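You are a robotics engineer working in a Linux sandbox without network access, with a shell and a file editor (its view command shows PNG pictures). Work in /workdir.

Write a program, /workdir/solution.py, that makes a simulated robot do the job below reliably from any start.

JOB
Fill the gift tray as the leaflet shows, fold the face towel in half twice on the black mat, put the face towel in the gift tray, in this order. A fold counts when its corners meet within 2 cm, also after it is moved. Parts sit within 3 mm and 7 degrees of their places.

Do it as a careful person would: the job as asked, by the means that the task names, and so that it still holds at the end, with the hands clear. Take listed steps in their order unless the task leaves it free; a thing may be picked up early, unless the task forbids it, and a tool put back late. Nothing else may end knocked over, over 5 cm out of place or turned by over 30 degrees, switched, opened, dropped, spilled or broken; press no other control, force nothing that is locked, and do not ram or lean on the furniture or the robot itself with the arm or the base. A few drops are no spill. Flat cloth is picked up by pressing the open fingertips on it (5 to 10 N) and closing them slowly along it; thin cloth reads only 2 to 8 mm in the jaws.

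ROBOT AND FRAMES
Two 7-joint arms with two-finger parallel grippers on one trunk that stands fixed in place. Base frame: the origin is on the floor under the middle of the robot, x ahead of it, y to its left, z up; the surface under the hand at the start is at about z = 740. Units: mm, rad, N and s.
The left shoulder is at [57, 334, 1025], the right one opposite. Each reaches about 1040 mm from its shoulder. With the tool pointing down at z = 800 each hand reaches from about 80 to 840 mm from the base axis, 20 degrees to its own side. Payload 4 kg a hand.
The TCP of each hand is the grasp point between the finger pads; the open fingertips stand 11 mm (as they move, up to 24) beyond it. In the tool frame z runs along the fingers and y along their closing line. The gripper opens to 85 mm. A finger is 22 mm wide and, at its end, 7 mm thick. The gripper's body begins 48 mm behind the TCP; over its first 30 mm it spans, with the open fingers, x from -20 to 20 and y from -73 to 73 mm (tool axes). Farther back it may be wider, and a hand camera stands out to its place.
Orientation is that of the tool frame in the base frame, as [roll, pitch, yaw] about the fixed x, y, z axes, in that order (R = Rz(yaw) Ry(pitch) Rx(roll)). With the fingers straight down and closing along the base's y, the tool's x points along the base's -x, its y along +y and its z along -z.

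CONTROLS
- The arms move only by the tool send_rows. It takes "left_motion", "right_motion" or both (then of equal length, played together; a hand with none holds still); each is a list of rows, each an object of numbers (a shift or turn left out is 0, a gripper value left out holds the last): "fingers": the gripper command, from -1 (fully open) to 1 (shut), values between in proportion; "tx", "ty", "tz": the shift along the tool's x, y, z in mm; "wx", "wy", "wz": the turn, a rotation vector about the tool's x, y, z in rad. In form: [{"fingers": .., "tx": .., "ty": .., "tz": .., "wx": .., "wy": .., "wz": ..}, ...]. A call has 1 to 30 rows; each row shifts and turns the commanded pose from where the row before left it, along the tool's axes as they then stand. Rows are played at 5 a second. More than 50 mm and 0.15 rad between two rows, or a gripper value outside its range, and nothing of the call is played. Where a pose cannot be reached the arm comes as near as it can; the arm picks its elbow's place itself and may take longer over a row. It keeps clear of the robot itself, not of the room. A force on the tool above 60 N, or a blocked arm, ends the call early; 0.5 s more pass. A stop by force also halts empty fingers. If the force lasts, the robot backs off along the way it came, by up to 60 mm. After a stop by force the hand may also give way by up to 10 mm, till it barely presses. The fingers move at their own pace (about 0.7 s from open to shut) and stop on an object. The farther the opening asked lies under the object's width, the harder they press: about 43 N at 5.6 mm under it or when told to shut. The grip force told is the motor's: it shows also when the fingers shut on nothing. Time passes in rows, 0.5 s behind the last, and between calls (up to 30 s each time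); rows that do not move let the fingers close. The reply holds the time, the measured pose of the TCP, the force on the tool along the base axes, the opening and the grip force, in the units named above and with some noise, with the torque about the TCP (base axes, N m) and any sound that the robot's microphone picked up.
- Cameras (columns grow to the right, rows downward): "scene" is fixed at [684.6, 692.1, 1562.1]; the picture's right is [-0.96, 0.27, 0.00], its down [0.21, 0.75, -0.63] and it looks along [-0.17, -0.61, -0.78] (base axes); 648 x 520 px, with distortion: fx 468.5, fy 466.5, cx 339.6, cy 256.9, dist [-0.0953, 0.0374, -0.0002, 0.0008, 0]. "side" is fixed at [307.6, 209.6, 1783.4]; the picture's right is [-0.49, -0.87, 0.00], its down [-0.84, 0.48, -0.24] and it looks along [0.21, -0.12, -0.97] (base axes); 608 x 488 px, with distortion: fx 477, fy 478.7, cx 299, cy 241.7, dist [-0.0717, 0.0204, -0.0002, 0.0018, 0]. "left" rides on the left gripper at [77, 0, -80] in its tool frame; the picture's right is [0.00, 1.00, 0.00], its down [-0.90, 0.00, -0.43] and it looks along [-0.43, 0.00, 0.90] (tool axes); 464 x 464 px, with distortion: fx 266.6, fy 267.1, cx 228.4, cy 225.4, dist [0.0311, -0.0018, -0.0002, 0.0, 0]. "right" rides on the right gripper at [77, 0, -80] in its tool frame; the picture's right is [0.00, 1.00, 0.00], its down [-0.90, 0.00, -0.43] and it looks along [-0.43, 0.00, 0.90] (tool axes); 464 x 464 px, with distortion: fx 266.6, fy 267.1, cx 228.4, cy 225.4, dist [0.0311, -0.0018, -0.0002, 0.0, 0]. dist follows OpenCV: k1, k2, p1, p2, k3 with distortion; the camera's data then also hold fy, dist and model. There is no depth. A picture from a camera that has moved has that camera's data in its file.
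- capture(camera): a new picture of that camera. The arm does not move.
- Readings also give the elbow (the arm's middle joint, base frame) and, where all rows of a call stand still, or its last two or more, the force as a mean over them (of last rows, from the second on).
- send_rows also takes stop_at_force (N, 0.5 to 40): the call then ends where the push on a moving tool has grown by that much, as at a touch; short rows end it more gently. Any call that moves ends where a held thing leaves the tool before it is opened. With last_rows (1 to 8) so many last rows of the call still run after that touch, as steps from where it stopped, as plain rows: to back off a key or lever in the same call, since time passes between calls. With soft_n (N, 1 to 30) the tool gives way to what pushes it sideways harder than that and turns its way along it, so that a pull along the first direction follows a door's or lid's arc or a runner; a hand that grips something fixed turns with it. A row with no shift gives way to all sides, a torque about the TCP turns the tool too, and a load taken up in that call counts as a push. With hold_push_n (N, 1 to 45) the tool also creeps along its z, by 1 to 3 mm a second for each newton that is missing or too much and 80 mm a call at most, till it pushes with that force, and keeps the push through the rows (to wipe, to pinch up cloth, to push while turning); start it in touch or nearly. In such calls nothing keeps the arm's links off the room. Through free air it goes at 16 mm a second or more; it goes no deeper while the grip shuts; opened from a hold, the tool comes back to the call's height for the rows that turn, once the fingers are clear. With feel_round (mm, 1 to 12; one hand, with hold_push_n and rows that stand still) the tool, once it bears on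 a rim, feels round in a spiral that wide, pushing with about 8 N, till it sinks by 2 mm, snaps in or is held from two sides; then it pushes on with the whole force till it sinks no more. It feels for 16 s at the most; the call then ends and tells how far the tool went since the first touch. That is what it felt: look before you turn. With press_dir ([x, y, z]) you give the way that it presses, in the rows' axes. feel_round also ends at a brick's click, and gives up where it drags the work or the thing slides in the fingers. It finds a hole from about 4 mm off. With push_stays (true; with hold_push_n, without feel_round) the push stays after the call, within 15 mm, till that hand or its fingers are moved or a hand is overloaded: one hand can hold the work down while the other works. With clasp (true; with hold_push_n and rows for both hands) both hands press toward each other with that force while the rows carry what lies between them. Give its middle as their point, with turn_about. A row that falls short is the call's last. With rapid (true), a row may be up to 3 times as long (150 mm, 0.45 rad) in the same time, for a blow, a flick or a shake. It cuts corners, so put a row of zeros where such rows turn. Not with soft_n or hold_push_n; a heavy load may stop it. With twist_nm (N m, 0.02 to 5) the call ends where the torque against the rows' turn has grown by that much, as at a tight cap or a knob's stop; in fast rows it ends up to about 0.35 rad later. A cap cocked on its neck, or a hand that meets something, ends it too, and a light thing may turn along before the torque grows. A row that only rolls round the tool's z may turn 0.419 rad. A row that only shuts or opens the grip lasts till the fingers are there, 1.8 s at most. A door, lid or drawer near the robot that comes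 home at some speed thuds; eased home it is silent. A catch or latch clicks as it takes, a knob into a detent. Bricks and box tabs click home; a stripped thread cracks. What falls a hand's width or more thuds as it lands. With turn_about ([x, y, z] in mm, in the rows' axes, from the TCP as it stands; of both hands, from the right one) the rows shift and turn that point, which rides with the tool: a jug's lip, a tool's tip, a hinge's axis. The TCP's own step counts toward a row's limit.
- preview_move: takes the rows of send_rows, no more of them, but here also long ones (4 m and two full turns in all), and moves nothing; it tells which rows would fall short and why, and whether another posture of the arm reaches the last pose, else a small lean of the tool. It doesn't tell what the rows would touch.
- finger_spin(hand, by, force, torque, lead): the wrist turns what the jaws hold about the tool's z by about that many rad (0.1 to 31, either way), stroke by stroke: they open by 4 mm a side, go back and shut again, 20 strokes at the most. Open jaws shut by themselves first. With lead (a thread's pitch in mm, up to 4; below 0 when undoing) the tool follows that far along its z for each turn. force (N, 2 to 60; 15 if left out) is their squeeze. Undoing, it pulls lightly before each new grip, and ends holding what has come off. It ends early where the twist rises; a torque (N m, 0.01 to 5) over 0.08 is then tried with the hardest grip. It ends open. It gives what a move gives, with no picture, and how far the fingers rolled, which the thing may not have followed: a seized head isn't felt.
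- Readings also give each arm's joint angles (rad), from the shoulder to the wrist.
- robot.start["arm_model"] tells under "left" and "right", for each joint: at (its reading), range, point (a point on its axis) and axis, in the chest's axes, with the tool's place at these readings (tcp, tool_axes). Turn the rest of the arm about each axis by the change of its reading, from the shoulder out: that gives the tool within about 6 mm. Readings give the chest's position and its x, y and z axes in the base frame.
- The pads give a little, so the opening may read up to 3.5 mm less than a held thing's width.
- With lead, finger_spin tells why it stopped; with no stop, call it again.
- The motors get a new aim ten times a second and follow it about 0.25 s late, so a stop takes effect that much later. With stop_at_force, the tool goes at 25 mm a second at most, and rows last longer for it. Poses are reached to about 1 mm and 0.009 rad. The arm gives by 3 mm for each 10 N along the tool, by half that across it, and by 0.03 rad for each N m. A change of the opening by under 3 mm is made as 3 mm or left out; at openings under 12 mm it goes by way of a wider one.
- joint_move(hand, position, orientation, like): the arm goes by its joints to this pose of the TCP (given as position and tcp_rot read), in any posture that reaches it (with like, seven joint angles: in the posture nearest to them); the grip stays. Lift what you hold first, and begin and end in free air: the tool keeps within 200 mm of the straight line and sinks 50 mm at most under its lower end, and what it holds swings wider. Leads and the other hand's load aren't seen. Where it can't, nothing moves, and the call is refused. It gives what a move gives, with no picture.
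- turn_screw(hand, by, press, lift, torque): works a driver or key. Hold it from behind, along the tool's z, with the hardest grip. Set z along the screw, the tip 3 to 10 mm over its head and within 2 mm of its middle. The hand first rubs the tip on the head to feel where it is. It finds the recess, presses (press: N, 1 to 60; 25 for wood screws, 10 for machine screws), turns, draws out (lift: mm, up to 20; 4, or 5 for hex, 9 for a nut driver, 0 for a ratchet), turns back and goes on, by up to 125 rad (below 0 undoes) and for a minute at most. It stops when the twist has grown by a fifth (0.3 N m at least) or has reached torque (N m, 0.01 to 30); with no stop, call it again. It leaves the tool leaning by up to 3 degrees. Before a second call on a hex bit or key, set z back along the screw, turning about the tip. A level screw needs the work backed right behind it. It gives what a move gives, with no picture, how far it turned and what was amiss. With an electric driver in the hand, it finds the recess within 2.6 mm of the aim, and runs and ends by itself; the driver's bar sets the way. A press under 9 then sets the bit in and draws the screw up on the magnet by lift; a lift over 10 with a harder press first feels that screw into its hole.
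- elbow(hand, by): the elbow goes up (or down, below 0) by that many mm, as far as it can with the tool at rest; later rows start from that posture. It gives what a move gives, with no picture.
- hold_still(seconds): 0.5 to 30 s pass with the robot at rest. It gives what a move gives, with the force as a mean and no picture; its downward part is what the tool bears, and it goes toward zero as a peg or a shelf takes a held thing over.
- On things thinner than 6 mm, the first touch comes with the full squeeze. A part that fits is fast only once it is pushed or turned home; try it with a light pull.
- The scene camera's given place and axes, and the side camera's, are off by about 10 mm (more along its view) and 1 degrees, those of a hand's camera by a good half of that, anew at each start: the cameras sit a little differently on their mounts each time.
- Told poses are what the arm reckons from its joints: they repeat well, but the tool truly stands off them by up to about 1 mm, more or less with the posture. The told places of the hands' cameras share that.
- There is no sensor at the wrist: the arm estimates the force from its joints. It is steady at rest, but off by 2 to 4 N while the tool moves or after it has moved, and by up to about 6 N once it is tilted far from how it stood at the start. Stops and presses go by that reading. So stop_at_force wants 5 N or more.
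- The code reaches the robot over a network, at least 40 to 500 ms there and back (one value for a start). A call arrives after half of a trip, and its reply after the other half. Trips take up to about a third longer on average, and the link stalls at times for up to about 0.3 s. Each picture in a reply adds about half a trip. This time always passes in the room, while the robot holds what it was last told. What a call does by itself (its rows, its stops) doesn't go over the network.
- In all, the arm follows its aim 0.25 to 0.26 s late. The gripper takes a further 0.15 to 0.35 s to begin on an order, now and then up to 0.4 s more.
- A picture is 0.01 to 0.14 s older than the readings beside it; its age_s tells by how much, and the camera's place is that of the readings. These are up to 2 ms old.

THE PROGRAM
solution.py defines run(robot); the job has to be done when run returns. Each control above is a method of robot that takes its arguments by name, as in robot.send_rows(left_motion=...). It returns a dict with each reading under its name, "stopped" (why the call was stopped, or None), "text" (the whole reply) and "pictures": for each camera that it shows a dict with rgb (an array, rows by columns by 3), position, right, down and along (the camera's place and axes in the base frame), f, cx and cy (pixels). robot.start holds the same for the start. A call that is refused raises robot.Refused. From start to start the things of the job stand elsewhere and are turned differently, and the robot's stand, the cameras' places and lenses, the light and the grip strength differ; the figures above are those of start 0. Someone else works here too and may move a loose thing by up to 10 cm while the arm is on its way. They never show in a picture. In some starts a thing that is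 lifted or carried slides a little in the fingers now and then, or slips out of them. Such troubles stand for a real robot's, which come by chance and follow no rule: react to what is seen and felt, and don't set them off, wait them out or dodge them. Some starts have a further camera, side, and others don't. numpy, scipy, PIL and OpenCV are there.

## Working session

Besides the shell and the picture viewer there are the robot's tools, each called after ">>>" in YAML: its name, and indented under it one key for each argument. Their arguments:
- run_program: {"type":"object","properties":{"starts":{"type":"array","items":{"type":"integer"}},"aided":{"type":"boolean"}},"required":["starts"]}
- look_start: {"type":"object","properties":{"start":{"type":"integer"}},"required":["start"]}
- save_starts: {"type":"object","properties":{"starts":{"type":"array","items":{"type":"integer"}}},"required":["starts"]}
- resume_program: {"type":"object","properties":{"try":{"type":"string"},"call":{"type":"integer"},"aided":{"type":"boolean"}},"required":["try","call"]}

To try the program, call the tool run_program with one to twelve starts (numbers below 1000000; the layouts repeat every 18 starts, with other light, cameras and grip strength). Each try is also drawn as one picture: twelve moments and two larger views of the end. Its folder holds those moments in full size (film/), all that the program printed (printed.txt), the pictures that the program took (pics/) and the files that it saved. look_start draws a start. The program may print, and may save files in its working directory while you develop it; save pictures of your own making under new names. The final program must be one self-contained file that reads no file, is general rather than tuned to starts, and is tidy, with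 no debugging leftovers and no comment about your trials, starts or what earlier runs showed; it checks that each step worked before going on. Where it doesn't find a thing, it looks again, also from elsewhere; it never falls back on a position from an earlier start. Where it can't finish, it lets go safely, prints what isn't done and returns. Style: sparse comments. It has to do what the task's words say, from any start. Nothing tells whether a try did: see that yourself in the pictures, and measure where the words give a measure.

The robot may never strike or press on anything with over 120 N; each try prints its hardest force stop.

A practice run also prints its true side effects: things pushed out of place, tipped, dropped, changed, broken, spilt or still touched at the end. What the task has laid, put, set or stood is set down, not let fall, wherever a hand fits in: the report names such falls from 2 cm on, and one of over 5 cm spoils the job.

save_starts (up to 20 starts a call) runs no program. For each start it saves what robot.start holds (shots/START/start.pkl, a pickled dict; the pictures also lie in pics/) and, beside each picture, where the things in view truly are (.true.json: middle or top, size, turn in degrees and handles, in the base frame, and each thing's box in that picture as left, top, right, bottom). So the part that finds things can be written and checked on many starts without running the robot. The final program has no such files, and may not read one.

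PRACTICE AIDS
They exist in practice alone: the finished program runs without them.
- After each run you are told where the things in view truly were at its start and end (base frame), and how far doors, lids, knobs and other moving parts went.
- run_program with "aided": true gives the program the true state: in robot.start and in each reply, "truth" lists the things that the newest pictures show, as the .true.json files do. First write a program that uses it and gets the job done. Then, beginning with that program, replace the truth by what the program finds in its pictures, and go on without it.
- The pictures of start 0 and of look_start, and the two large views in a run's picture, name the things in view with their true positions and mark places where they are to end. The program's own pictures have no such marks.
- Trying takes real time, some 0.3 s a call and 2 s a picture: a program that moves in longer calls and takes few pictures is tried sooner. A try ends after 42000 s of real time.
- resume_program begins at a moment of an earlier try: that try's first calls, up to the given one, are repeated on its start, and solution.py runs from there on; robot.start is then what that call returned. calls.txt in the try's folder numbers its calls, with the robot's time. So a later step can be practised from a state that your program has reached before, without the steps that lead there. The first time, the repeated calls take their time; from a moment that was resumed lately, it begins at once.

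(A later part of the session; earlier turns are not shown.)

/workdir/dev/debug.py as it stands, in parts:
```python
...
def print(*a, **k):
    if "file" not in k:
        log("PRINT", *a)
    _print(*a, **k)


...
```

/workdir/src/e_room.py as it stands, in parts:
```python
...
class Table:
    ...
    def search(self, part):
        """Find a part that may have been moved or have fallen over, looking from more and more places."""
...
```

```bash
cd /workdir && cat src/e_room.py
```

```text
# ---------------------------------------------------------------- the table

HIGH_Z = 1060.0     # clear of everything on the table
OVER_Z = 915.0      # clear of everything in the work area
# The work area, from the middle of the mat. The leaflet leans back behind it.
AREA_FRONT, AREA_BACK, AREA_LEFT, AREA_RIGHT = -230.0, 205.0, 375.0, -520.0
LEAFLET_LEFT = 220.0
TOWEL_TINT = (39, 80, 0.22, 0.25)


class Table:
    """What is known of the things on the table, and the looking that keeps it up to date."""

    def __init__(self, hands):
        self.hands = hands
        self.mat = self.tray = None
        self.places = {}
        self.filled = []
        self.cloth = np.zeros((0, 2))

    # -- room

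    def pocket(self, part):
        """The pose of a part in its pocket."""
        return np.r_[to_base(self.tray, (POCKET_X, part.pocket_y, -POCKET_DEPTH)), self.tray[3:]]

    def floor_at(self, xy):
        local = to_local(self.tray, flat(xy, self.tray[2]))[..., :2]
        in_bay = box_gap(pose((BAY_X, 0), 0), BAY_SIZE, local) < 0
        return np.where(box_gap(self.tray, TRAY_SIZE, xy) < 0, self.tray[2] - BAY_DEPTH * in_bay,
                        np.where(box_gap(self.mat, MAT_SIZE, xy) < 0, MAT_Z, TABLE_Z))[()]

    def border_gap(self, points, thing=None):
        """Distance of points from what stands round the work area, which widens to take in a thing."""
        x, y, z = np.moveaxis(points - np.r_[self.mat[:2], TABLE_Z], -1, 0)
        back, left, beside = AREA_BACK, AREA_LEFT, LEAFLET_LEFT
        if thing is not None:
            tx, ty = thing[:2] - self.mat[:2]
            left = max(left, ty + 45)
            if tx > back + 50 and ty > 100:
                beside = min(beside, ty - 30)
            elif ty < beside:
                back = max(back, tx + 25)
        leaflet = np.maximum.reduce([0.9 * (back + 0.48 * z - x), y - beside, z - 275])
        return np.minimum.reduce([leaflet, np.maximum(left - y, z - 160), np.maximum(y - AREA_RIGHT, z - 90)])

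    def in_area(self, xy):
        x, y = xy - self.mat[:2]
        return AREA_FRONT - 10 < x < 430 and AREA_RIGHT + 20 < y < 470

    def tray_gap(self, points):
        local = to_local(self.tray, points)
        return np.maximum.reduce([box_gap(np.zeros(6), TRAY_SIZE, local[:, :2]), local[:, 2],
                                  -box_gap(pose((BAY_X, 0), 0), BAY_SIZE, local[:, :2])])

    def gap(self, points, part=None, leeway=0.0):
        """Distance of points from everything but the table and that part."""
        gaps = [self.border_gap(points, self.places.get(part)) + leeway, self.tray_gap(points)]
        gaps += [other.gap(q, points) for other, q in self.places.items() if other is not part]
        if len(self.cloth):
            beside = norm(points[:, None, :2] - self.cloth).min(1)
            gaps.append(np.maximum(beside + 4, points[:, 2] - TABLE_Z - 45))
        return np.min(gaps, 0)

    # -- looking

    def outlook(self, side, xy, z=HIGH_Z, yaw=0.0, back=0.0):
        """A pose to look from, lifted until the hand is clear of what stands round the work area."""
        yaw = nearest_yaw(side, xy, yaw)
        place = np.asarray(xy) - back * heading(yaw)
        q = pose(place, z, nearest_yaw(side, place, yaw))
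        while q[2] < HIGH_Z and self.border_gap(to_base(leaned(side, q), gripper_points(OPEN))).min() < 12:
            q = raised(q, 20)
        return q

    def look_from(self, goals, height=OVER_Z):
        self.hands.travel(goals, height, dict.fromkeys((side for side in goals if not self.hands.holds(side)), OPEN), 80)
        return {side: self.hands.look(side) for side in goals}

    def make_room(self, side, *places):
        """Take the other hand away from where this one is to work."""
        other = OTHER[side]
        least = max(SIGN[other] * place[1] for place in places) + 330
        if SIGN[other] * self.hands.pose(other)[1] < least - 20:
            xy = (min(self.mat[0] - 70, 450), SIGN[other] * max(least, 200))
            self.hands.travel({other: self.outlook(other, xy)}, OVER_Z)

    def survey(self):
        """Find the mat and the tray, and by their edges how the cameras sit on the hands."""
        views = {side: [] for side in SIDES}
        for x, y in ((430, 215), (520, 170), (330, 280), (500, 330)):
            goals = {side: self.outlook(side, (x, y * SIGN[side]), 1130) for side in SIDES}
            for side, view in self.look_from(goals, HIGH_Z).items():
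                views[side].append(view)
            self.mat = find_mat(views["left"] + views["right"])
            self.tray = find_tray(views["right"][-1:], self.filled)
            if self.mat is not None and self.tray is not None and self.calibrate():
                return
        raise Trouble("the mat or the tray is not to be seen")

    def calibrate(self):
        views = {side: [] for side in SIDES}
        pockets = to_base(self.tray, (POCKET_X - 40, 0, 0))[:2]
        turns = azimuth("right", pockets) - np.array([0.1, 1.6, 3.1, 4.6])
        for offset, left_yaw, right_yaw, z in zip(((-60, 230), (60, 200), (0, 200), (150, 230)),
                                                  (0, PI / 2, PI, 0.6), turns, (990, 930, 990, 930)):
            goals = {"left": self.outlook("left", self.mat[:2] + offset, HIGH_Z, left_yaw),
                     "right": self.outlook("right", pockets, z, right_yaw)}
            for side, view in self.look_from(goals).items():
                views[side].append(view)
        mount_spread = (6, 6, 6, 0.012, 0.012, 0.012)
        self.mat, mat_share = fit_outline(views["left"], mat_outline, self.mat, (10, 10, 0.1, 0.05, 1e-4, 1e-4),
                                          (10, 6, 4, 2, 2), mount_spread)
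        self.tray, share = fit_outline(views["right"], tray_outline(self.filled),
                                       at_height(self.tray, tray_top(self.mat, self.tray)),
                                       (10, 10, 0.05, 0.05, 0.01, 0.01), (12, 8, 5, 3, 2, 2), mount_spread)
        log("calibrated", self.mat, self.tray, mat_share, share, *self.hands.mount.values())  #D
        if mat_share < 0.6 or share < 0.75:
            self.hands.mount["left"][:] = self.hands.mount["right"][:] = 0
            return False
        self.spot_parts(views["left"])
        return True

    def follow_tray(self, view, hidden=(), least_share=0.62):
        """Bring the tray's pose up to date from a view. False if it does not show the tray."""
        def fit(start, spread, reaches):
            parts = [part.hull(carried(self.pocket(part), self.tray, start)) for part in self.filled]
            return fit_outline([view.without([*parts, *hidden])], tray_outline(self.filled), start, spread, reaches)

        tray, share = fit(self.tray, (3, 3, 0.02, 0.02, 2e-4, 2e-4), (5, 3, 2))
        if share < least_share and (found := find_tray([view], self.filled)) is not None:
            tray, share = fit(at_height(found, tray_top(self.mat, found)), (3, 3, 0.02, 0.02, 0.005, 0.005), (4, 2, 2))
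        log("tray", tray, share, tray_error(tray))  #D
        if share < least_share:
            return False
        self.tray = tray
        self.places.update({part: self.pocket(part) for part in self.filled})
        return True

    def find_tray_again(self):
        for shift in ((0, 0), (-60, 80), (60, -80)):
            goal = self.outlook("right", self.tray[:2] + shift, 1100, back=40)
            self.make_room("right", goal)
            if self.follow_tray(self.look_from({"right": goal})["right"]):
                return
        raise Trouble("the tray is not to be seen")

    def refresh(self):
        """Look over the whole work area again."""
        goals = {"left": self.outlook("left", self.mat[:2] + (-70, 190), 1080),
                 "right": self.outlook("right", (self.tray[0] - 50, min(self.tray[1], self.mat[1] - 230)))}
        views = list(self.look_from(goals).values())
        if not self.follow_tray(views[1]):
            self.find_tray_again()
        grid = Grid(self.mat[:2] - 330, self.mat[:2] + 330, 6)
        yellow, _ = grid.plan(views, lambda view: view.tint(*TOWEL_TINT), TABLE_Z + 10)
        mask = cv2.morphologyEx((yellow > 0.4).astype(np.uint8), cv2.MORPH_OPEN, np.ones((3, 3)))
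        mask[box_gap(self.tray, TRAY_SIZE, grid.xy) < 15] = 0
        self.cloth = grid.xy[::2, ::2][mask[::2, ::2] > 0]
        return views

    # -- parts

    def last_seen(self, part):
        return part.middle(self.places[part])[:2] if part in self.places else None

    def sightings(self, views, part, tilts, known):
        """(score, pose) of what looks like the part, the likeliest first."""
        seeds = [xy for xy in blob_places(views, part) if self.in_area(xy)]
        if known is not None:
            seeds = [known] + sorted(seeds, key=lambda xy: norm(xy - known))
        found = []
        for xy in seeds[:7]:
            score, q = likeliest(best_shift(views, part, part.resting(stance, xy, self.floor_at(xy)), 15, 3)
                                 for stance in part.stances(tilts))
            if score > 0.1:
                score = (score + fit_part(views, part, q)[1]) / 2
                found.append((score - (0 if known is None else min(norm(part.middle(q)[:2] - known), 300) / 1500), q))
        return sorted(found, key=lambda item: -item[0])

    def spot_parts(self, views):
        """Note where the loose parts stand."""
        for part in PARTS:
            if part not in self.filled and is_upright(self.places.get(part, np.zeros(6))):
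                for score, q in self.sightings(views, part, [0], self.last_seen(part))[:1]:
                    log("spot", part.name, score, q, error(part, q))  #D
                    if score > 0.35:
                        self.places[part] = q

    def views_round(self, side, xy, yaws, z=OVER_Z):
        goals = [self.outlook(side, xy, z, yaw, back=55) for yaw in yaws]
        self.make_room(side, *goals)
        return [self.look_from({side: goal})[side] for goal in goals]

    def stance_in(self, views, part, xy):
        """(score, pose) of a part near xy that may stand, lie or lean, also on top of something."""
        floor = self.floor_at(xy)
        tries = [best_shift(views, part, part.resting(stance, xy, floor + lift), 24, 4)
                 for stance in part.stances((0, 0.6, 1.1, PI / 2, 2.0, PI)) for lift in (0, 14, 30)]
        tries.sort(key=lambda item: -item[0])
        kept = []
        for _, q in tries:
            if len(kept) < 7 and all(norm(turn_of(q)[:, 2] - turn_of(other)[:, 2]) > 0.6 or
                                     (part.box and abs(wrap(q[3] - other[3], PI)) > 0.5) for other in kept):
                kept.append(q)
        fits = []
        for q in kept:
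            along = [q + np.r_[turn_of(q)[:, 2] * shift, 0, 0, 0] for shift in ([0] if is_upright(q) else range(-21, 22, 7))]
            q = max(along, key=lambda q: fit_part(views, part, q, (3, 3, 3, 0.15, 0.15, 0.15))[1])
            fits.append(rated_fit(views, part, q))
        for score, q in sorted(fits, key=lambda fit: -fit[0])[:2]:
            for _ in range(3):
                if score > 0.25 and likeliest(fits)[0] < 0.6:
                    score, q = likeliest([(score, q)] + [rated_fit(views, part, near) for near in nudges(part, q)])
                    fits.append((score, q))
        log("   stances", *[f"{s:.2f}/{np.rad2deg(norm(q[4:])):.0f}@{np.rad2deg(angle_of(-q[4:])):.0f}" for s, q in fits])  #D
        return likeliest(fits)

    def sits(self, part, views):
        """Whether the views show the part down in its pocket."""
        q = self.pocket(part)
        sunk, proud = (fit_part(views, part, raised(q, lift), (1, 1, 1, 0.01, 0.01, 0.01), True)[1]
                       for lift in (0, POCKET_DEPTH))
        log("   sits", sunk, proud, error(part, q))  #D
        return sunk > max(proud, 0.35)

    def check_pockets(self):
        """Strike off the parts that are no longer seen to sit in their pockets."""
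        self.find_tray_again()
        row = to_base(self.tray, (POCKET_X, 0, 0))[:2]
        views = self.views_round("right", row, wrist_yaws("right", row, self.tray[3], PI), 940)
        self.follow_tray(views[-1])
        for part in [part for part in self.filled if not self.sits(part, views)]:
            if not (self.examine(part, self.pocket(part)[:2]) and self.is_seated(part)):
                self.filled.remove(part)

    def is_seated(self, part):
        miss = self.places[part][:3] - self.pocket(part)[:3]
        return is_upright(self.places[part]) and norm(miss[:2]) < 4 and abs(miss[2]) < 6

    def examine(self, part, xy):
        """Look at a place from three sides. True if the part is there; its pose is then noted."""
        side = cheapest((abs(norm(xy - shoulder(side)[:2]) - 500), side) for side in SIDES if is_handy(side, xy))[1]
        at_pocket = norm(xy - self.pocket(part)[:2]) < 20
        side = "right" if at_pocket else side
        views = self.views_round(side, xy, azimuth(side, xy) + SIGN[side] * np.array([0.3, 2.1, 4.0]))
        if at_pocket and self.sits(part, views):
            self.places[part] = self.pocket(part)
            return True
        near = [part.middle(q)[:2] for _, q in self.sightings(views, part, (0, PI / 2, PI), xy)]
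        score, q = self.stance_in(views, part, next((seen for seen in near if norm(seen - xy) < 90), xy))
        log("examine", part.name, xy, score, q, error(part, q))  #D
        xy = part.middle(q)[:2]
        if score < 0.47 or not self.in_area(xy):
            return False
        standing = is_upright(q) and abs(q[2] - self.floor_at(xy)) < 5
        self.places[part] = pose(xy, self.floor_at(xy), q[3]) if standing else q
        return True

    def search(self, part):
        """Find a part that may have been moved or have fallen over, looking from more and more places."""
        views, tried = self.refresh(), [self.pocket(other)[:2] for other in self.filled]
        known = self.last_seen(part)
        for look in range(10):
            if look:
                offset = np.array([(80, -60)[look % 2], (320, 220, 170)[look % 3]])
                goals = {side: self.outlook(side, self.mat[:2] + offset * (1, SIGN[side]), 1020 if look < 3 else 940,
                                            SIGN[side] * (look * 1.75 % 5.5)) for side in SIDES}
                views = views[-2:] + list(self.look_from(goals).values())
            for score, q in self.sightings(views, part, (0, PI / 2, PI), known)[:3]:
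                xy = part.middle(q)[:2]
                log("  sighting", score, xy, error(part, q))  #D
                if score > (0.15 if look > 1 else 0.3) and all(norm(xy - other) > 18 for other in tried):
                    tried.append(xy)
                    if self.examine(part, xy):
                        return
        raise Trouble("it is not to be seen")
```

```bash
cd /workdir && ls; ls -d runs/037* 2>/dev/null | head -20; ls -d */037* | head
```

```text
dev
pics
runs
shots
solution.py
src
start0
view
runs/037_start36
runs/037_start37
runs/037_start38
runs/037_start39
runs/037_start40
runs/037_start42
runs/037_start45
runs/037_start46
runs/037_start48
runs/037_start49
runs/037_start50
runs/037_start52
runs/037_start36
runs/037_start37
runs/037_start38
runs/037_start39
runs/037_start40
runs/037_start42
runs/037_start45
runs/037_start46
runs/037_start48
runs/037_start49
```

```bash
cd /workdir && cat dev/debug.py; cat dev/mk.sh; cat dev/x_cycle.py; ls dev
```

```text
# ---- development logging
import time as _time, json as _json
np.set_printoptions(precision=2, suppress=True, linewidth=250)
_D = {"truth": {}, "t": 0, "n": 0, "f": None, "t0": _time.time()}


def log(*a):
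    if _D["f"] is None:
        _D["f"] = open("log.txt", "w") if not _D.get("offline") else __import__("sys").stdout
    print(f"{_D['t']:6.1f}", *[round(float(x), 2) if isinstance(x, (float, np.floating)) else x for x in a], file=_D["f"], flush=True)


def _take_truth(reply):
    _D["t"] = reply.get("t", _D["t"])
    for t in reply.get("truth", []) or []:
        _D["truth"][t["name"] + ("_top" if "top" in t else "")] = t


def log_call(hands, paths, k, options):
    r = hands.readings
    _D["n"] += 1
    _take_truth(r)
    with open("moves.txt", "a") as f:
        for s, p in paths.items():
            print(_D["n"], r["t"], s, hands.pose(s), "miss", hands.pose(s) - p[k], "w", r[s + "_grip_width"], r[s + "_grip_force"], "F", r[s + "_ft_force"], "j7", r[s + "_joint angles"][6], options, (r["stopped"] or "")[:90], file=f)
    if r["stopped"] and "as was asked" not in r["stopped"]:
        log("STOP", r["stopped"][:200])
    for l in r["text"].split("\n"):
        if any(w in l.lower() for w in ("sound", "thud", "fell short", "short", "click")):
            log("TEXT", l[:250])


def log_capture(hands, side, reply):
    _D["n"] += 1
    _take_truth(reply)
    with open("shots.jsonl", "a") as f:
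        print(_json.dumps({"n": _D["n"], "t": _D["t"], "side": side, "mount": hands.mount[side].tolist(), "hand": hands.pose(side).tolist(), "width": hands.width(side), "truth": _D["truth"]}), file=f)


def error(part, q):
    t = _D["truth"].get(part.name)
    if t is None or q is None:
        return ""
    e = to_base(q, (0, 0, part.height / 2)) - t["centre"]
    return f"err {e.round(1)} tilt {t['tilt']}" + (f" dyaw {np.rad2deg(wrap(q[3] - np.deg2rad(t['yaw']) - PI / 2, PI)):.1f}" if part.box else "")


_print = print
def print(*a, **k):
    if "file" not in k:
        log("PRINT", *a)
    _print(*a, **k)


def tray_error(q):
    T = _D["truth"]
    if "gift tray" not in T or q is None:
        return ""
    t = T["gift tray"]
    return f"err {(q[:3] - t['centre'] - [0, 0, 15]).round(1)} {np.rad2deg(wrap(q[3] - np.deg2rad(t['yaw']) - PI / 2, PI)):.1f}"


def in_hand(view, part, q, hand):
    f, share = fit_part([view], part, q, (0.5, 0.5, 4, 0.01, 0.01, 0.01))
    return to_local(hand, f[:3]) - to_local(hand, q[:3]), share, error(part, q)


def test_drop(filler, side, part):
    pass


def towel_truth(hands=None):
    if hands is not None:
        r = hands.robot.capture(camera="scene")
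        _take_truth(r)
        with open("shots.jsonl", "a") as f:
            print(_json.dumps({"n": 0, "t": _D["t"], "side": "scene", "mount": [0] * 6, "hand": [0] * 6, "width": 85, "truth": _D["truth"]}), file=f)
    t = _D["truth"].get("face towel")
    if t is None:
        return ""
    c = np.array(t["own_corners"])
    return f"TRUE {c.astype(int).tolist()} open {t['lies_open']} top {t['top_z']} sides {norm(c - np.roll(c, -1, 0)).round().astype(int).tolist()}".replace(", ", ",")


def corner_truth(corner):
    t = _D["truth"].get("face towel")
    if t is None:
        return ""
    c = np.array(t["own_corners"])
    i = norm(c[:, :2] - corner.place).argmin()
    return f"nearest {'ABCD'[i]} off {(corner.place - c[i, :2]).round()} z {c[i, 2]}"


Corner.__repr__ = lambda c: f"<{c.place[0]:.0f},{c.place[1]:.0f} @{np.rad2deg(angle_of(c.inward)):.0f} f{c.flaw:.1f}>"


def side_look(towel, side, xy, yaw, z=850, lean=0.6):
    """dev: an oblique picture of the cloth at xy"""
    q = hand_at(np.r_[np.asarray(xy) - 150 * heading(yaw), z], nearest_yaw(side, xy, yaw), lean)
    towel.hands.travel({side: q}, 900, {side: OPEN}, 80)
    towel.hands.look(side)
    towel.hands.move({side: at_height(q, 950) * [1, 1, 1, 1, 0, 0]}, slack=80)


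def fold_truth():
    t = _D["truth"].get("face towel")
    if t is None:
        return ""
    c = np.array(t["own_corners"])
    d = norm(c[:, None, :2] - c[None, :, :2])
    return f"AB {d[0,1]:.0f} CD {d[2,3]:.0f} AD {d[0,3]:.0f} BC {d[1,2]:.0f} AC {d[0,2]:.0f} BD {d[1,3]:.0f} B-A {(c[1]-c[0]).astype(int)} C-D {(c[2]-c[3]).astype(int)} D-A {(c[3]-c[0]).astype(int)}"


def layers(folds=None, outline=None):
    """dev: corners relative to the bottom layer's, bottom to top, in the packet's axes (back, left)"""
    t = _D["truth"].get("face towel")
    if t is None:
        return ""
    c = np.array(t["own_corners"])
    if folds == 1 or "order" not in _D:
        order = _D.get("flat_order", [0, 1, 2, 3])
        _D["order"] = order
    c = c[_D["order"]]
    axes = np.eye(2)
    if outline is not None:
        ways, size = outline.axes()
        left = ways[size.argmax()]
        left = left * np.sign((outline.centre - c[0, :2]) @ left)
        axes = np.array([-across(left), left])
    rel = lambda p, o: "(%d %d %d)" % tuple(np.round(np.r_[axes @ (p - o)[:2], (p - o)[2]]))
    if folds == 1:
        return f"R {rel(c[1], c[0])} L {rel(c[2], c[3])}"
    d = norm(c[:, None, :2] - c[None, :, :2])
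    return f"{c[0].astype(int)} " + " ".join(rel(p, c[0]) for p in c[1:]) + f" MAX {d.max():.0f}"


def note_order():
    t = _D["truth"].get("face towel")
    if t is not None:
        c = np.array(t["own_corners"])[:, :2]
        _D["flat_order"] = list(np.argsort(angle_of(c - c.mean(0))))
#!/bin/bash
# mk.sh [extra files]: development build;  mk.sh final: clean build
cd /workdir
if [ "$1" = final ]; then cat src/*.py | grep -v '#D$' > solution.py; else cat src/*.py dev/debug.py "$@" > solution.py; fi
python -m py_compile solution.py && rm -rf __pycache__

import os as _os
START = int(_os.getcwd().split("start")[-1]) if "start" in _os.getcwd() else 0
VARIANTS = [{"line": l, "opening": o, "push": p} for l, o, p in ((36, 61, 7), (50, 73, 11), (36, 73, 7), (50, 61, 11), (36, 61, 11), (50, 73, 7), (36, 73, 11), (50, 61, 7))]
BASE = dict(CARRY)
CYCLES, CAP = 5, 1500


def _finish(self):
    self.table.refresh()
    self.table.cloth = np.zeros((0, 2))
    t0, cycle = _D["t"], 0
    while cycle < CYCLES and (_D["t"] < t0 + CAP or self.folds) and _D["t"] < t0 + CAP + 300:
        CARRY.update(BASE | VARIANTS[(START + cycle) % len(VARIANTS)])
        try:
            if self.advance():
                log("DONE variant", (START + cycle) % len(VARIANTS))
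                if cycle == 0:
                    self.table.check_pockets()
                    log("POCKETS", len(self.table.filled))
                cycle, self.folds = cycle + 1, 0
        except Trouble as trouble:
            print("face towel:", trouble)
            insist(self.cloth.let_go)


Folder.finish = _finish
base.py
car.py
cyc.py
debug.py
ed.py
exp.py
folds.py
lab.py
mk.sh
sheet.py
state.py
summ.py
t_at.py
t_col.py
t_cr.py
t_crop.py
t_e.py
t_fin.py
t_find.py
t_grip.py
t_h.py
t_hang.py
t_hue.py
t_lay.py
t_mat.py
t_mock.py
t_ov.py
t_raw.py
t_s.py
t_see.py
t_seg.py
t_side.py
t_spot.py
t_st.py
t_tail.py
t_tray.py
t_tw.py
t_wb.py
t_zoom.py
vis.py
x_c2.py
x_c3.py
x_carry.py
x_cycle.py
x_drop.py
x_fill.py
x_pinch.py
x_state.py
x_t1.py
x_t2.py
x_t3.py
x_t4.py
x_t5.py
```

```bash
cd /workdir && for d in runs/037_start*; do echo "== $d"; grep -h PRINT $d/log.txt | cut -c1-150; done; echo; tail -32 runs/037_start39/log.txt | cut -c1-330; tail -14 runs/037_start39/moves.txt | cut -c1-260
```

```text
== runs/037_start36
  90.5 PRINT face cream jar: it slipped out of the fingers
 142.4 PRINT face cream jar: it slipped out of the fingers
 275.6 PRINT lip balm: it slipped out of the fingers
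 359.1 PRINT lip balm: it slipped out of the fingers
 416.1 PRINT lip balm: it does not sit in its pocket
 570.6 PRINT roll-on perfume: it slipped out of the fingers
 878.1 PRINT face towel: it slipped out of the fingers
2184.7 PRINT face towel: it slipped out of the fingers
2355.9 PRINT face towel: the fingers did not get hold of the towel
2393.7 PRINT Done.
== runs/037_start37
  64.0 PRINT face cream jar: the fingers did not close on it
 795.8 PRINT face towel: its corners do not meet
1294.8 PRINT face towel: its corners do not meet
1323.5 PRINT face towel: it slipped out of the fingers
1358.2 PRINT face towel: it slipped out of the fingers
1394.7 PRINT face towel: it slipped out of the fingers
2024.6 PRINT face towel: its corners do not meet
2046.9 PRINT Done.
== runs/037_start38
 842.1 PRINT face towel: the fingers did not get hold of the towel
1074.9 PRINT face towel: the fingers did not get hold of the towel
2257.8 PRINT Done.
== runs/037_start39
 250.9 PRINT wrapped soap: it slipped out of the fingers
 376.0 PRINT roll-on perfume: it slipped out of the fingers
 497.9 PRINT roll-on perfume: the left hand fell short of its aim
 503.8 PRINT Stopped: the left hand fell short of its aim. Not done: fill the gift tray; fold the face towel twice and put it in the gift tray; see th
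== runs/037_start40
 618.1 PRINT face towel: its corners do not meet
 935.0 PRINT face towel: it slipped out of the fingers
1209.0 PRINT face towel: it slipped out of the fingers
1271.9 PRINT face towel: it slipped out of the fingers
1406.5 PRINT face towel: the towel's corner is not where it was
2216.9 PRINT Done.
== runs/037_start42
 323.3 PRINT serum bottle: it slipped out of the fingers
2179.0 PRINT Done.
== runs/037_start45
 473.3 PRINT face towel: it slipped out of the fingers
 811.6 PRINT face towel: it slipped out of the fingers
1254.6 PRINT face towel: the fingers did not get hold of the towel
1518.4 PRINT face towel: its corners do not meet
1545.4 PRINT face towel: it slipped out of the fingers
1580.2 PRINT face towel: it slipped out of the fingers
2255.5 PRINT face towel: it does not come to lie flat
2270.8 PRINT Done.
== runs/037_start46
 155.0 PRINT lip balm: it slipped out of the fingers
 253.7 PRINT lip balm: it does not sit in its pocket
 471.7 PRINT serum bottle: it slipped out of the fingers
 592.4 PRINT serum bottle: it slipped out of the fingers
2757.5 PRINT Done.
== runs/037_start48
 347.6 PRINT serum bottle: it slipped out of the fingers
1653.7 PRINT face towel: it slipped out of the fingers
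2143.8 PRINT face towel: it slipped out of the fingers
2165.8 PRINT Done.
== runs/037_start49
2273.9 PRINT Done.
== runs/037_start50
  60.2 PRINT face cream jar: it slipped out of the fingers
 312.7 PRINT wrapped soap: it slipped out of the fingers
1415.3 PRINT face towel: the fingers did not get hold of the towel
1622.2 PRINT face towel: the fingers did not get hold of the towel
1665.4 PRINT face towel: the fingers did not get hold of the towel
2084.1 PRINT Done.
== runs/037_start52
 735.5 PRINT face towel: it slipped out of the fingers
1029.6 PRINT face towel: its corners do not meet
1100.5 PRINT face towel: it slipped out of the fingers
1354.0 PRINT face towel: its corners do not meet
1746.6 PRINT face towel: it slipped out of the fingers
1909.9 PRINT Done.

 319.5 spot roll-on perfume 0.68 [661.25 387.5  740.     0.     0.     0.  ] err [ 1.3 -0.5 -0.2] tilt 0
 319.5 spot serum bottle 0.28 [828.2  46.9 740.    0.    0.    0. ] err [ 119.2 -116.1   -1. ] tilt 0
 319.5 relay roll-on perfume 4.81 ('left', array([661.25, 387.5 , 785.18,   1.31,  -0.  ,  -0.  ]), 0.0)
 332.3 measure left roll-on perfume 0.71 0.53 0.72 [660.34 388.55 740.     0.    -0.     0.  ] err [ 0.3  0.5 -0.2] tilt 0
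 343.1    took 22.0 35.6
 349.7    down [-0.   -0.22 -0.48 -0.   -0.    0.  ]
 364.9 measure right roll-on perfume 0.67 0.81 0.66 [396.08 142.17 742.     0.    -0.     0.  ] err [ 0.1  0.2 -0.2] tilt 0
 372.7    took 22.0 36.0
 376.0 STOP stopped in row 13 (right hand): the held thing left the tool; the commanded pose is now the measured one
 376.0 TEXT heard: thud
 376.0 PRINT roll-on perfume: it slipped out of the fingers
 379.5 tray [ 521.63 -100.28  771.51    4.65   -0.      0.01] 0.8 err [-0.4 -0.3 -0.5] 0.3
 379.5   sighting 0.51 [489.67  22.63] err [-24.3  -1.4  -1.5] tilt 90
 395.9    stances 0.43/91@-177 0.57/90@2 0.16/90@136 0.17/95@-137 0.24/34@-180 0.32/89@-93 0.28/36@-117 0.62/90@3
 395.9 examine roll-on perfume [489.67  22.63] 0.62 [474.54  22.69 759.72   1.57  -1.57  -0.07] err [0.2 0.6 0.8] tilt 90
 395.9 relay roll-on perfume 137.87 ('right', array([510.01,  10.62, 784.33,   0.05,  -0.27,   0.49]), np.float64(0.0))
 418.6 measure right roll-on perfume 0.63 0.58 0.65 [474.3   21.9  761.34   1.57  -1.63  -0.1 ] err [-0.1  0.2 -0.1] tilt 90
 427.6    took 20.8 36.3
 433.4    down [-0.06 -0.16 -2.56  0.    0.   -0.  ]
 440.2 tray [521.9  -99.93 771.51   4.65  -0.     0.01] 0.81 err [-0.1  0.1 -0.5] 0.3
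 440.2   sighting 0.59 [375.11 157.27] err [-23.9   9.3   0. ] tilt 90
 456.3    stances 0.66/92@-20 0.38/88@159 0.02/93@-136 0.08/84@118 0.13/35@152 0.19/36@-147 0.20/75@76
 456.3 examine roll-on perfume [375.11 157.27] 0.66 [362.55 162.   754.32   1.18  -1.5    0.56] err [0.8 0.1 0. ] tilt 90
 456.3 relay roll-on perfume 52.22 ('left', array([398.29, 148.65, 769.94,   2.78,  -0.52,   0.19]), np.float64(-1.6030178594821654))
 481.0 measure left roll-on perfume 0.7 0.65 0.69 [362.33 162.4  753.04   1.18  -1.47   0.54] err [0.7 0.8 0.3] tilt 90
 491.5    took 22.0 36.1
 497.9 TEXT left hand out of reach, approached as far as the arm can: row 22 (row 22: the arm would meet the robot's body; short by 34.0 mm and 0.0 rad)
 497.9 PRINT roll-on perfume: the left hand fell short of its aim
 499.9 TEXT left hand out of reach, approached as far as the arm can: row 5 (row 5: the arm would meet the robot's body; short by 32.0 mm and 0.0 rad)
 501.8 TEXT left hand out of reach, approached as far as the arm can: row 5 (row 5: the arm would meet the robot's body; short by 33.0 mm and 0.0 rad)
 503.8 TEXT left hand out of reach, approached as far as the arm can: row 5 (row 5: the arm would meet the robot's body; short by 34.0 mm and 0.0 rad)
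 503.8 PRINT Stopped: the left hand fell short of its aim. Not done: fill the gift tray; fold the face towel twice and put it in the gift tray; see that the gifts still sit in their pockets.
214 456.3 right [428.9 165.2 914.9  -3.    0.   -0. ] miss [-0.68  0.35 -0.1   0.    0.   -0.  ] w 85.2 0.1 F [0.0, -0.3, -0.7] j7 -0.737 {} 
216 472.0 right [ 450.  -200.4 1060.3    0.    -0.    -0. ] miss [ 0.  -0.4  0.3  0.  -0.  -0. ] w 85.2 0.0 F [-0.5, 0.0, -1.6] j7 2.67 {} 
217 473.3 right [ 450.  -236.4 1059.3    0.     0.     0. ] miss [ 0.   -0.45 -0.7   0.    0.    0.  ] w 85.2 0.1 F [0.3, 0.6, -0.5] j7 2.772 {} 
218 476.9 left [389.7   94.4  912.7    1.38  -0.     0.01] miss [ 0.13  0.35 -2.3   0.   -0.    0.01] w 84.9 0.0 F [-1.4, 2.0, -0.2] j7 0.97 {} 
220 481.0 left [451.4  128.9  915.7    2.78   0.    -0.  ] miss [ 0.1   0.04  0.7  -0.    0.   -0.  ] w 84.9 0.1 F [-1.7, 0.5, 0.1] j7 -0.106 {} 
222 484.4 left [399.1  149.5  798.8    2.78  -0.52   0.2 ] miss [ 0.91  0.17  0.16 -0.   -0.    0.  ] w 42.5 0.2 F [-1.6, 1.9, 0.3] j7 -0.054 {} 
223 486.8 left [397.6  149.7  770.7    2.78  -0.51   0.19] miss [-0.59  0.37  0.51 -0.    0.01 -0.  ] w 42.5 0.1 F [-0.8, 1.6, -0.1] j7 -0.052 {'stop_at_force': 7} 
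224 488.1 left [398.1  148.6  769.5    2.78  -0.52   0.2 ] miss [ 0.12 -0.86 -0.87 -0.   -0.    0.  ] w 42.5 0.1 F [-0.6, 2.0, 0.3] j7 -0.054 {} 
225 489.4 left [398.1  149.1  770.2    2.78  -0.52   0.2 ] miss [-0.06  0.03  0.25 -0.   -0.    0.  ] w 42.5 0.0 F [-0.9, 1.6, 0.1] j7 -0.054 {} 
226 491.5 left [398.2  149.6  769.9    2.79  -0.52   0.19] miss [ 0.1   0.5  -0.3   0.01 -0.   -0.  ] w 22.0 36.1 F [-1.0, 1.0, 0.3] j7 -0.056 {} 
227 497.9 left [380.9  136.2  835.9    3.57   0.96   0.44] miss [-0.28  0.97 33.88 -0.    0.   -0.  ] w 22.0 35.2 F [-0.1, 0.2, -0.8] j7 -3.056 {} 
228 499.9 left [381.3  135.   833.5    3.57   0.96   0.44] miss [-0.15 -0.38 31.58 -0.    0.   -0.  ] w 22.0 36.2 F [-0.8, 0.2, -2.1] j7 -3.054 {} 
229 501.8 left [382.3  135.3  835.2    3.57   0.96   0.44] miss [ 0.85 -0.08 33.28  0.   -0.    0.  ] w 22.0 36.1 F [-0.7, 1.7, -1.0] j7 -3.051 {} 
230 503.8 left [380.9  135.5  836.1    3.57   0.96   0.44] miss [-0.56  0.15 34.18  0.   -0.    0.  ] w 22.0 35.9 F [-1.7, 0.7, -1.1] j7 -3.049 {} 
```

```bash
cd /workdir && grep -h "TEXT" runs/03[4-7]*/log.txt | grep -i "body\|itself\|other arm" | cut -c1-240 | head -30; echo; grep -l "body" runs/0*/log.txt
```

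```text
 497.9 TEXT left hand out of reach, approached as far as the arm can: row 22 (row 22: the arm would meet the robot's body; short by 34.0 mm and 0.0 rad)
 499.9 TEXT left hand out of reach, approached as far as the arm can: row 5 (row 5: the arm would meet the robot's body; short by 32.0 mm and 0.0 rad)
 501.8 TEXT left hand out of reach, approached as far as the arm can: row 5 (row 5: the arm would meet the robot's body; short by 33.0 mm and 0.0 rad)
 503.8 TEXT left hand out of reach, approached as far as the arm can: row 5 (row 5: the arm would meet the robot's body; short by 34.0 mm and 0.0 rad)

runs/008_start9/log.txt
runs/037_start39/log.txt
```

```bash
cd /workdir && awk '$1>355 && $1<470' runs/037_start36/log.txt | cut -c1-220; echo; awk '$1>150 && $1<310' runs/037_start46/log.txt | cut -c1-220; echo;  awk '$1>40 && $1<110' runs/037_start37/log.txt | cut -c1-220
```

```text
 355.5    took 18.0 25.9
 359.1 STOP stopped in row 14 (right hand): the held thing left the tool; the commanded pose is now the measured one
 359.1 TEXT heard: thud
 359.1 PRINT lip balm: it slipped out of the fingers
 364.4 tray [ 573.3  -136.63  771.51    4.78   -0.      0.01] 0.78 err [-0.7  0.4 -0.5] 0.0
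 364.4   sighting 0.71 [535.35 -51.37] err [ 0.3 -0.4 -1.3] tilt 1
 376.8    stances 0.65/1@57 0.30/65@-21 0.30/66@-161 0.36/63@87 0.55/181@-106 0.29/66@25 0.22/67@157
 376.8 examine lip balm [535.35 -51.37] 0.65 [534.42 -52.28 747.23   0.    -0.01  -0.01] err [-0.4 -1.  -0.6] tilt 1
 390.7 measure right lip balm 0.89 0.52 0.88 [534.67 -52.15 746.51   0.     0.    -0.  ] err [-0.3 -1.2 -1.3] tilt 1
 397.6    took 17.7 26.2
 402.9    held err [-0.4 -0.4 -1.1] tilt 1
 402.9 tray [ 573.67 -136.79  771.51    4.78   -0.      0.01] 0.75 err [-0.3  0.2 -0.5] 0.0
 412.2    in [-0.03 -0.09 -1.01  0.    0.   -0.  ] [1.2 0.4 0.4]
 416.1 tray [ 573.41 -136.99  771.51    4.78   -0.      0.01] 0.68 err [-0.6  0.  -0.5] 0.0
 416.1    sits 0.0 0.0 err [-0.9 -0.1 -0.5] tilt 1
 416.1 PRINT lip balm: it does not sit in its pocket
 422.4 tray [ 572.9  -136.78  771.51    4.78   -0.      0.01] 0.69 err [-1.1  0.2 -0.5] 0.1
 422.4   sighting 0.57 [ 595.28 -243.94] err [-9.7  9.1 18.7] tilt 1
 434.8    sits 0.9 0.0 err [-1.4  0.1 -0.5] tilt 1
 442.3 tray [ 573.02 -136.71  771.51    4.78   -0.      0.01] 0.77 err [-1.   0.3 -0.5] 0.1
 442.3 spot wrapped soap 0.92 [485.74 379.7  740.     0.79   0.     0.  ] err [0.7 1.7 0. ] tilt 0 dyaw -5.0
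 442.3 spot roll-on perfume 0.8 [838.54 420.8  740.     0.     0.     0.  ] err [ 3.5 -0.2 -0.2] tilt 0
 442.3 spot serum bottle 0.81 [848.95 310.1  740.     0.     0.     0.  ] err [ 3.9 -1.9 -1. ] tilt 0
 442.3 relay wrapped soap 5.12 ('left', array([485.74, 379.7 , 783.78,   0.79,  -0.  ,  -0.  ]), 0.0)
 454.1 measure left wrapped soap 0.97 0.78 0.97 [485.27 376.75 740.     0.85   0.     0.  ] err [ 0.3 -1.2 -0. ] tilt 0 dyaw -1.2
 461.1    took 20.1 26.0
 466.7    down [ 0.67  0.21  5.62 -0.    0.    0.  ]

 151.4    took 18.0 35.9
 155.0 STOP stopped in row 14 (right hand): the held thing left the tool; the commanded pose is now the measured one
 155.0 TEXT heard: thud
 155.0 PRINT lip balm: it slipped out of the fingers
 160.1 tray [ 527.3  -235.74  771.51    4.97   -0.      0.01] 0.78 err [ 0.3 -0.7  0.5] -0.4
 160.1   sighting 0.85 [ 536.01 -197.75] err [ 1.  -0.8 -0.6] tilt 90
 171.7    stances 0.65/90@157 0.64/90@-23 0.21/65@-161 0.29/59@67 0.31/70@-66 0.19/60@-113 0.28/31@-26
 171.7 examine lip balm [ 536.01 -197.75] 0.65 [ 566.26 -209.36  755.93    4.32    1.45   -0.61] err [ 0.7  0.6 -0.3] tilt 90
 171.7 relay lip balm 48.77 ('left', array([ 522.6 , -190.9 ,  771.84,    2.74,    0.84,   -0.36]), np.float64(1.5780069388578355))
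 198.6 measure left lip balm 0.88 0.82 0.88 [ 566.71 -208.71  756.04    4.32    1.46   -0.62] err [ 1.2  1.2 -0.6] tilt 90
 208.6    took 17.5 35.7
 217.4    down [ 0.02 -0.51  0.22  0.    0.    0.  ]
 232.2 measure right lip balm 0.98 0.74 0.98 [432.64  -4.14 742.     2.36   0.    -0.  ] err [ 0.6 -0.1  0.2] tilt 180
 238.6    took 18.0 35.7
 243.8    held err [ 0.6 -0.4 -0.2] tilt 179
 243.8 tray [ 528.74 -235.17  771.51    4.97   -0.      0.01] 0.82 err [ 1.7 -0.2  0.5] -0.5
 249.9    in [-0.28  0.25 -0.4  -0.    0.    0.  ] [ 1.6 -1.3  2.4]
 253.7 tray [ 528.18 -235.41  771.51    4.97   -0.      0.01] 0.86 err [ 1.2 -0.4  0.5] -0.5
 253.7    sits 0.0 0.0 err [ 0.4 -0.  -0.2] tilt 180
 253.7 PRINT lip balm: it does not sit in its pocket
 259.5 tray [ 527.57 -235.1   771.51    4.97   -0.      0.01] 0.72 err [ 0.6 -0.1  0.5] -0.4
 259.5   sighting 0.67 [ 567.98 -334.77] err [-11.    9.2  18.7] tilt 180
 271.1    sits 0.66 0.0 err [ 0.1  0.4 -0.2] tilt 180
 279.2 tray [ 527.61 -235.33  771.51    4.97   -0.      0.01] 0.79 err [ 0.6 -0.3  0.5] -0.4
 279.2 spot wrapped soap 0.78 [355.42 309.29 740.     0.     0.     0.  ] err [ 0.4 -1.7  0. ] tilt 0 dyaw 8.0
 279.2 spot roll-on perfume 0.68 [710.53 287.1  740.     0.     0.     0.  ] err [ 3.5  0.1 -0.2] tilt 0
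 279.2 spot serum bottle 0.74 [617.   351.65 740.     0.     0.     0.  ] err [ 2.   0.6 -1. ] tilt 0
 279.2 relay wrapped soap 5.06 ('left', array([355.42, 309.29, 780.39,   1.57,  -0.  ,  -0.  ]), 0.0)
 287.9 measure left wrapped soap 0.97 0.83 0.98 [355.13 310.51 740.    -0.12  -0.     0.  ] err [ 0.1 -0.5  0. ] tilt 0 dyaw 1.2
 294.8    took 49.9 35.5
 300.7    down [ 0.15  0.08  0.11 -0.   -0.01  0.  ]

  43.6 tray [ 626.35 -391.95  770.      6.23   -0.      0.  ] 0.83 err [-0.7  0.   0. ] 0.2
  43.6 spot face cream jar 0.85 [610.78 232.73 740.     0.     0.     0.  ] err [-1.2  0.7 -0.5] tilt 0
  43.6 spot lip balm 0.82 [520.28 206.29 740.     0.     0.     0.  ] err [1.3 0.3 0.1] tilt 0
  43.6 spot wrapped soap 0.87 [731.48 225.71 740.     0.     0.     0.  ] err [3.5 1.7 0. ] tilt 0 dyaw -8.0
  43.6 spot roll-on perfume 0.67 [760.4  164.92 740.     0.     0.     0.  ] err [ 3.4 -2.1 -0.2] tilt 0
  43.6 spot serum bottle 0.76 [801.65 264.34 740.     0.     0.     0.  ] err [ 3.7  2.3 -1. ] tilt 0
  43.6 relay face cream jar 4.81 ('left', array([610.78, 232.73, 781.57,   1.05,  -0.  ,  -0.  ]), 0.0)
  55.9 measure left face cream jar 0.97 0.73 0.98 [611.79 232.76 740.    -0.    -0.     0.  ] err [-0.2  0.8 -0.5] tilt 0
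  62.3    took 0.0 21.0
  64.0 PRINT face cream jar: the fingers did not close on it
  68.7 tray [ 626.62 -391.92  770.      6.23   -0.      0.  ] 0.82 err [-0.4  0.1  0. ] 0.2
  68.7   sighting 0.79 [533.71 260.54] err [ 0.7  0.5 -0.5] tilt 0
  80.1    stances 0.81/0@-57 0.38/51@179 0.55/70@43 0.62/49@-58 0.59/60@-131 0.53/57@2 0.58/55@85
  80.1 examine face cream jar [533.71 260.54] 0.81 [533.3  259.89 741.6    0.    -0.     0.  ] err [ 0.3 -0.2  1.1] tilt 0
  80.1 relay face cream jar 4.8 ('left', array([533.33, 259.85, 781.57,   1.05,  -0.  ,  -0.  ]), 0.0)
  98.3 measure left face cream jar 0.98 0.73 0.98 [533.11 260.4  740.     0.     0.     0.  ] err [ 0.1  0.4 -0.5] tilt 0
 104.9    took 42.6 27.5
```

```bash
cd /workdir && cat > dev/t_wr.py <<'E'
import re,glob,numpy as np
from scipy.spatial.transform import Rotation
res=[]
for f in glob.glob('runs/03[0-9]*/moves.txt')+glob.glob('runs/02[0-9]*/moves.txt'):
    for l in open(f):
        m=re.match(r'\d+ ([\d.]+) (\w+) \[([^\]]*)\] miss \[([^\]]*)\]',l)
        if not m: continue
        q=np.array(m[3].split(),float); miss=np.array(m[4].split(),float)
        if len(q)!=6: continue
        R=(Rotation.from_rotvec([q[5], -q[4], 0]) * Rotation.from_rotvec([0, 0, q[3]])).as_matrix()
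        w=q[:3]+R[:,2]*309.5
        j7=float(re.search(r'j7 (\S+)',l)[1])
        res.append((np.hypot(*w[:2]),w.round(),q,miss,f,m[1],m[2],j7))
res.sort(key=lambda r:r[0])
seen=set()
for r in res:
    k=(r[4],int(float(r[5])/60))
    if k in seen: continue
    seen.add(k)
    print(round(r[0]),r[1],r[2],np.abs(r[3][:3]).max(),r[4][5:17],r[5],r[6],r[7])
    if len(seen)>14: break
print()
seen=set()
for r in res:
    if abs(r[7])>2.98 and np.hypot(*r[2][4:])>0.3:
        k=(r[4],int(float(r[5])/60))
        if k in seen: continue
        seen.add(k)
        print(round(r[0]),r[2],r[3],r[4][5:17],r[5],r[6],r[7])
        if len(seen)>14: break
E
python dev/t_wr.py
```

```text
78 [ 72.  31. 957.] [ 2.672e+02 -1.191e+02  7.696e+02  2.480e+00  7.300e-01 -5.600e-01] 0.73 029_start9/m 287.5 left -3.051
80 [ 49.  63. 955.] [ 3.053e+02 -1.400e+01  7.999e+02  2.850e+00  1.000e+00 -3.000e-01] 0.93 029_start9/m 465.1 left -3.061
103 [ 101.   18. 1029.] [3.422e+02 9.220e+01 8.495e+02 3.000e-01 9.100e-01 2.800e-01] 0.64 027_start13/ 570.5 right 0.332
114 [ 110.   30. 1032.] [3.490e+02 1.041e+02 8.499e+02 3.000e-01 9.000e-01 2.800e-01] 2.09 027_start13/ 609.9 right 0.337
133 [ 126.  -43. 1033.] [ 3.160e+02 -3.110e+01  7.891e+02  6.000e-02  6.600e-01  4.000e-02] 11.42 030_start27/ 253.7 right 0.251
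138 [136.  23. 988.] [3.809e+02 1.355e+02 8.361e+02 3.570e+00 9.600e-01 4.400e-01] 34.18 037_start39/ 503.8 left -3.049
138 [ 133.   39. 1031.] [ 3.817e+02  1.900e+00  8.514e+02 -1.500e-01  9.400e-01 -1.400e-01] 1.4 036_start23/ 538.9 left 0.274
139 [ 133.   40. 1030.] [ 3.817e+02  2.900e+00  8.505e+02 -1.500e-01  9.400e-01 -1.400e-01] 1.2 036_start23/ 563.8 left 0.255
139 [ 133.   38. 1031.] [ 3.824e+02  9.000e-01  8.515e+02 -1.500e-01  9.400e-01 -1.400e-01] 0.3 035_start23/ 563.9 left 0.264
139 [ 134.   38. 1031.] [ 3.826e+02  9.000e-01  8.512e+02 -1.500e-01  9.400e-01 -1.400e-01] 1.2 035_start23/ 538.5 left 0.278
139 [ 134.   38. 1031.] [ 3.826e+02  1.000e+00  8.509e+02 -1.500e-01  9.400e-01 -1.400e-01] 1.17 031_start23/ 538.5 left 0.279
139 [ 133.   42. 1030.] [ 3.815e+02  2.700e+00  8.506e+02 -1.500e-01  9.400e-01 -1.500e-01] 0.9 034_start23/ 563.7 left 0.26
139 [ 133.   42. 1031.] [ 3.819e+02  1.900e+00  8.515e+02 -1.500e-01  9.400e-01 -1.500e-01] 1.5 034_start23/ 538.7 left 0.274
140 [ 138.   18. 1029.] [ 3.874e+02 -2.200e+01  8.498e+02 -1.500e-01  9.400e-01 -1.500e-01] 0.67 031_start23/ 596.3 left 0.333
140 [ 134.   42. 1030.] [ 3.826e+02  1.800e+00  8.505e+02 -1.500e-01  9.400e-01 -1.500e-01] 0.9 033_start23/ 563.8 left 0.262

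78 [ 2.672e+02 -1.191e+02  7.696e+02  2.480e+00  7.300e-01 -5.600e-01] [0.21 0.06 0.73 0.   0.   0.  ] 029_start9/m 287.5 left -3.051
80 [ 3.053e+02 -1.400e+01  7.999e+02  2.850e+00  1.000e+00 -3.000e-01] [-0.13 -0.93 -0.66 -0.   -0.    0.  ] 029_start9/m 465.1 left -3.061
138 [3.809e+02 1.355e+02 8.361e+02 3.570e+00 9.600e-01 4.400e-01] [-0.56  0.15 34.18  0.   -0.    0.  ] 037_start39/ 503.8 left -3.049
160 [ 4.187e+02 -5.900e+00  7.782e+02 -2.990e+00  1.040e+00  1.600e-01] [-4.600e-01 -1.800e-01  1.178e+01 -0.000e+00  1.000e-02  0.000e+00] 037_start46/ 879.7 right -3.058
551 [ 4.772e+02  1.227e+02  8.023e+02  1.860e+00  3.000e-01 -1.000e+00] [ 0.67  0.15 -0.12  0.   -0.    0.  ] 037_start36/ 621.7 left 3.049
644 [ 5.262e+02  3.006e+02  7.847e+02  1.200e-01  5.000e-02 -3.000e-01] [ 1.2  -0.9   1.5  -0.   -0.   -0.01] 027_start13/ 713.3 left 3.063
```

```bash
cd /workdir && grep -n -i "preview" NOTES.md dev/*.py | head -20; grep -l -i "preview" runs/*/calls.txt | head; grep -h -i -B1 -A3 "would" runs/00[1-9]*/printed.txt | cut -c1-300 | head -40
```

```text
runs/002_start4/calls.txt
chest axes: [[1.0, 0.0, 0.0], [0.0, 1.0, 0.0], [0.0, 0.0, 1.0]] 1.373178482055664
{'stopped': None, 'text': 'left hand would fall short: row 1 (row 1: joint 4 at its end (1 is at the shoulder); short by 279.0 mm and 0.0 rad; no clear posture reaches the last pose from here)', 'left hand would fall short': 'row 1 (row 1: joint 4 at its end (1 is at the shoulder); short by 279.0 mm
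```

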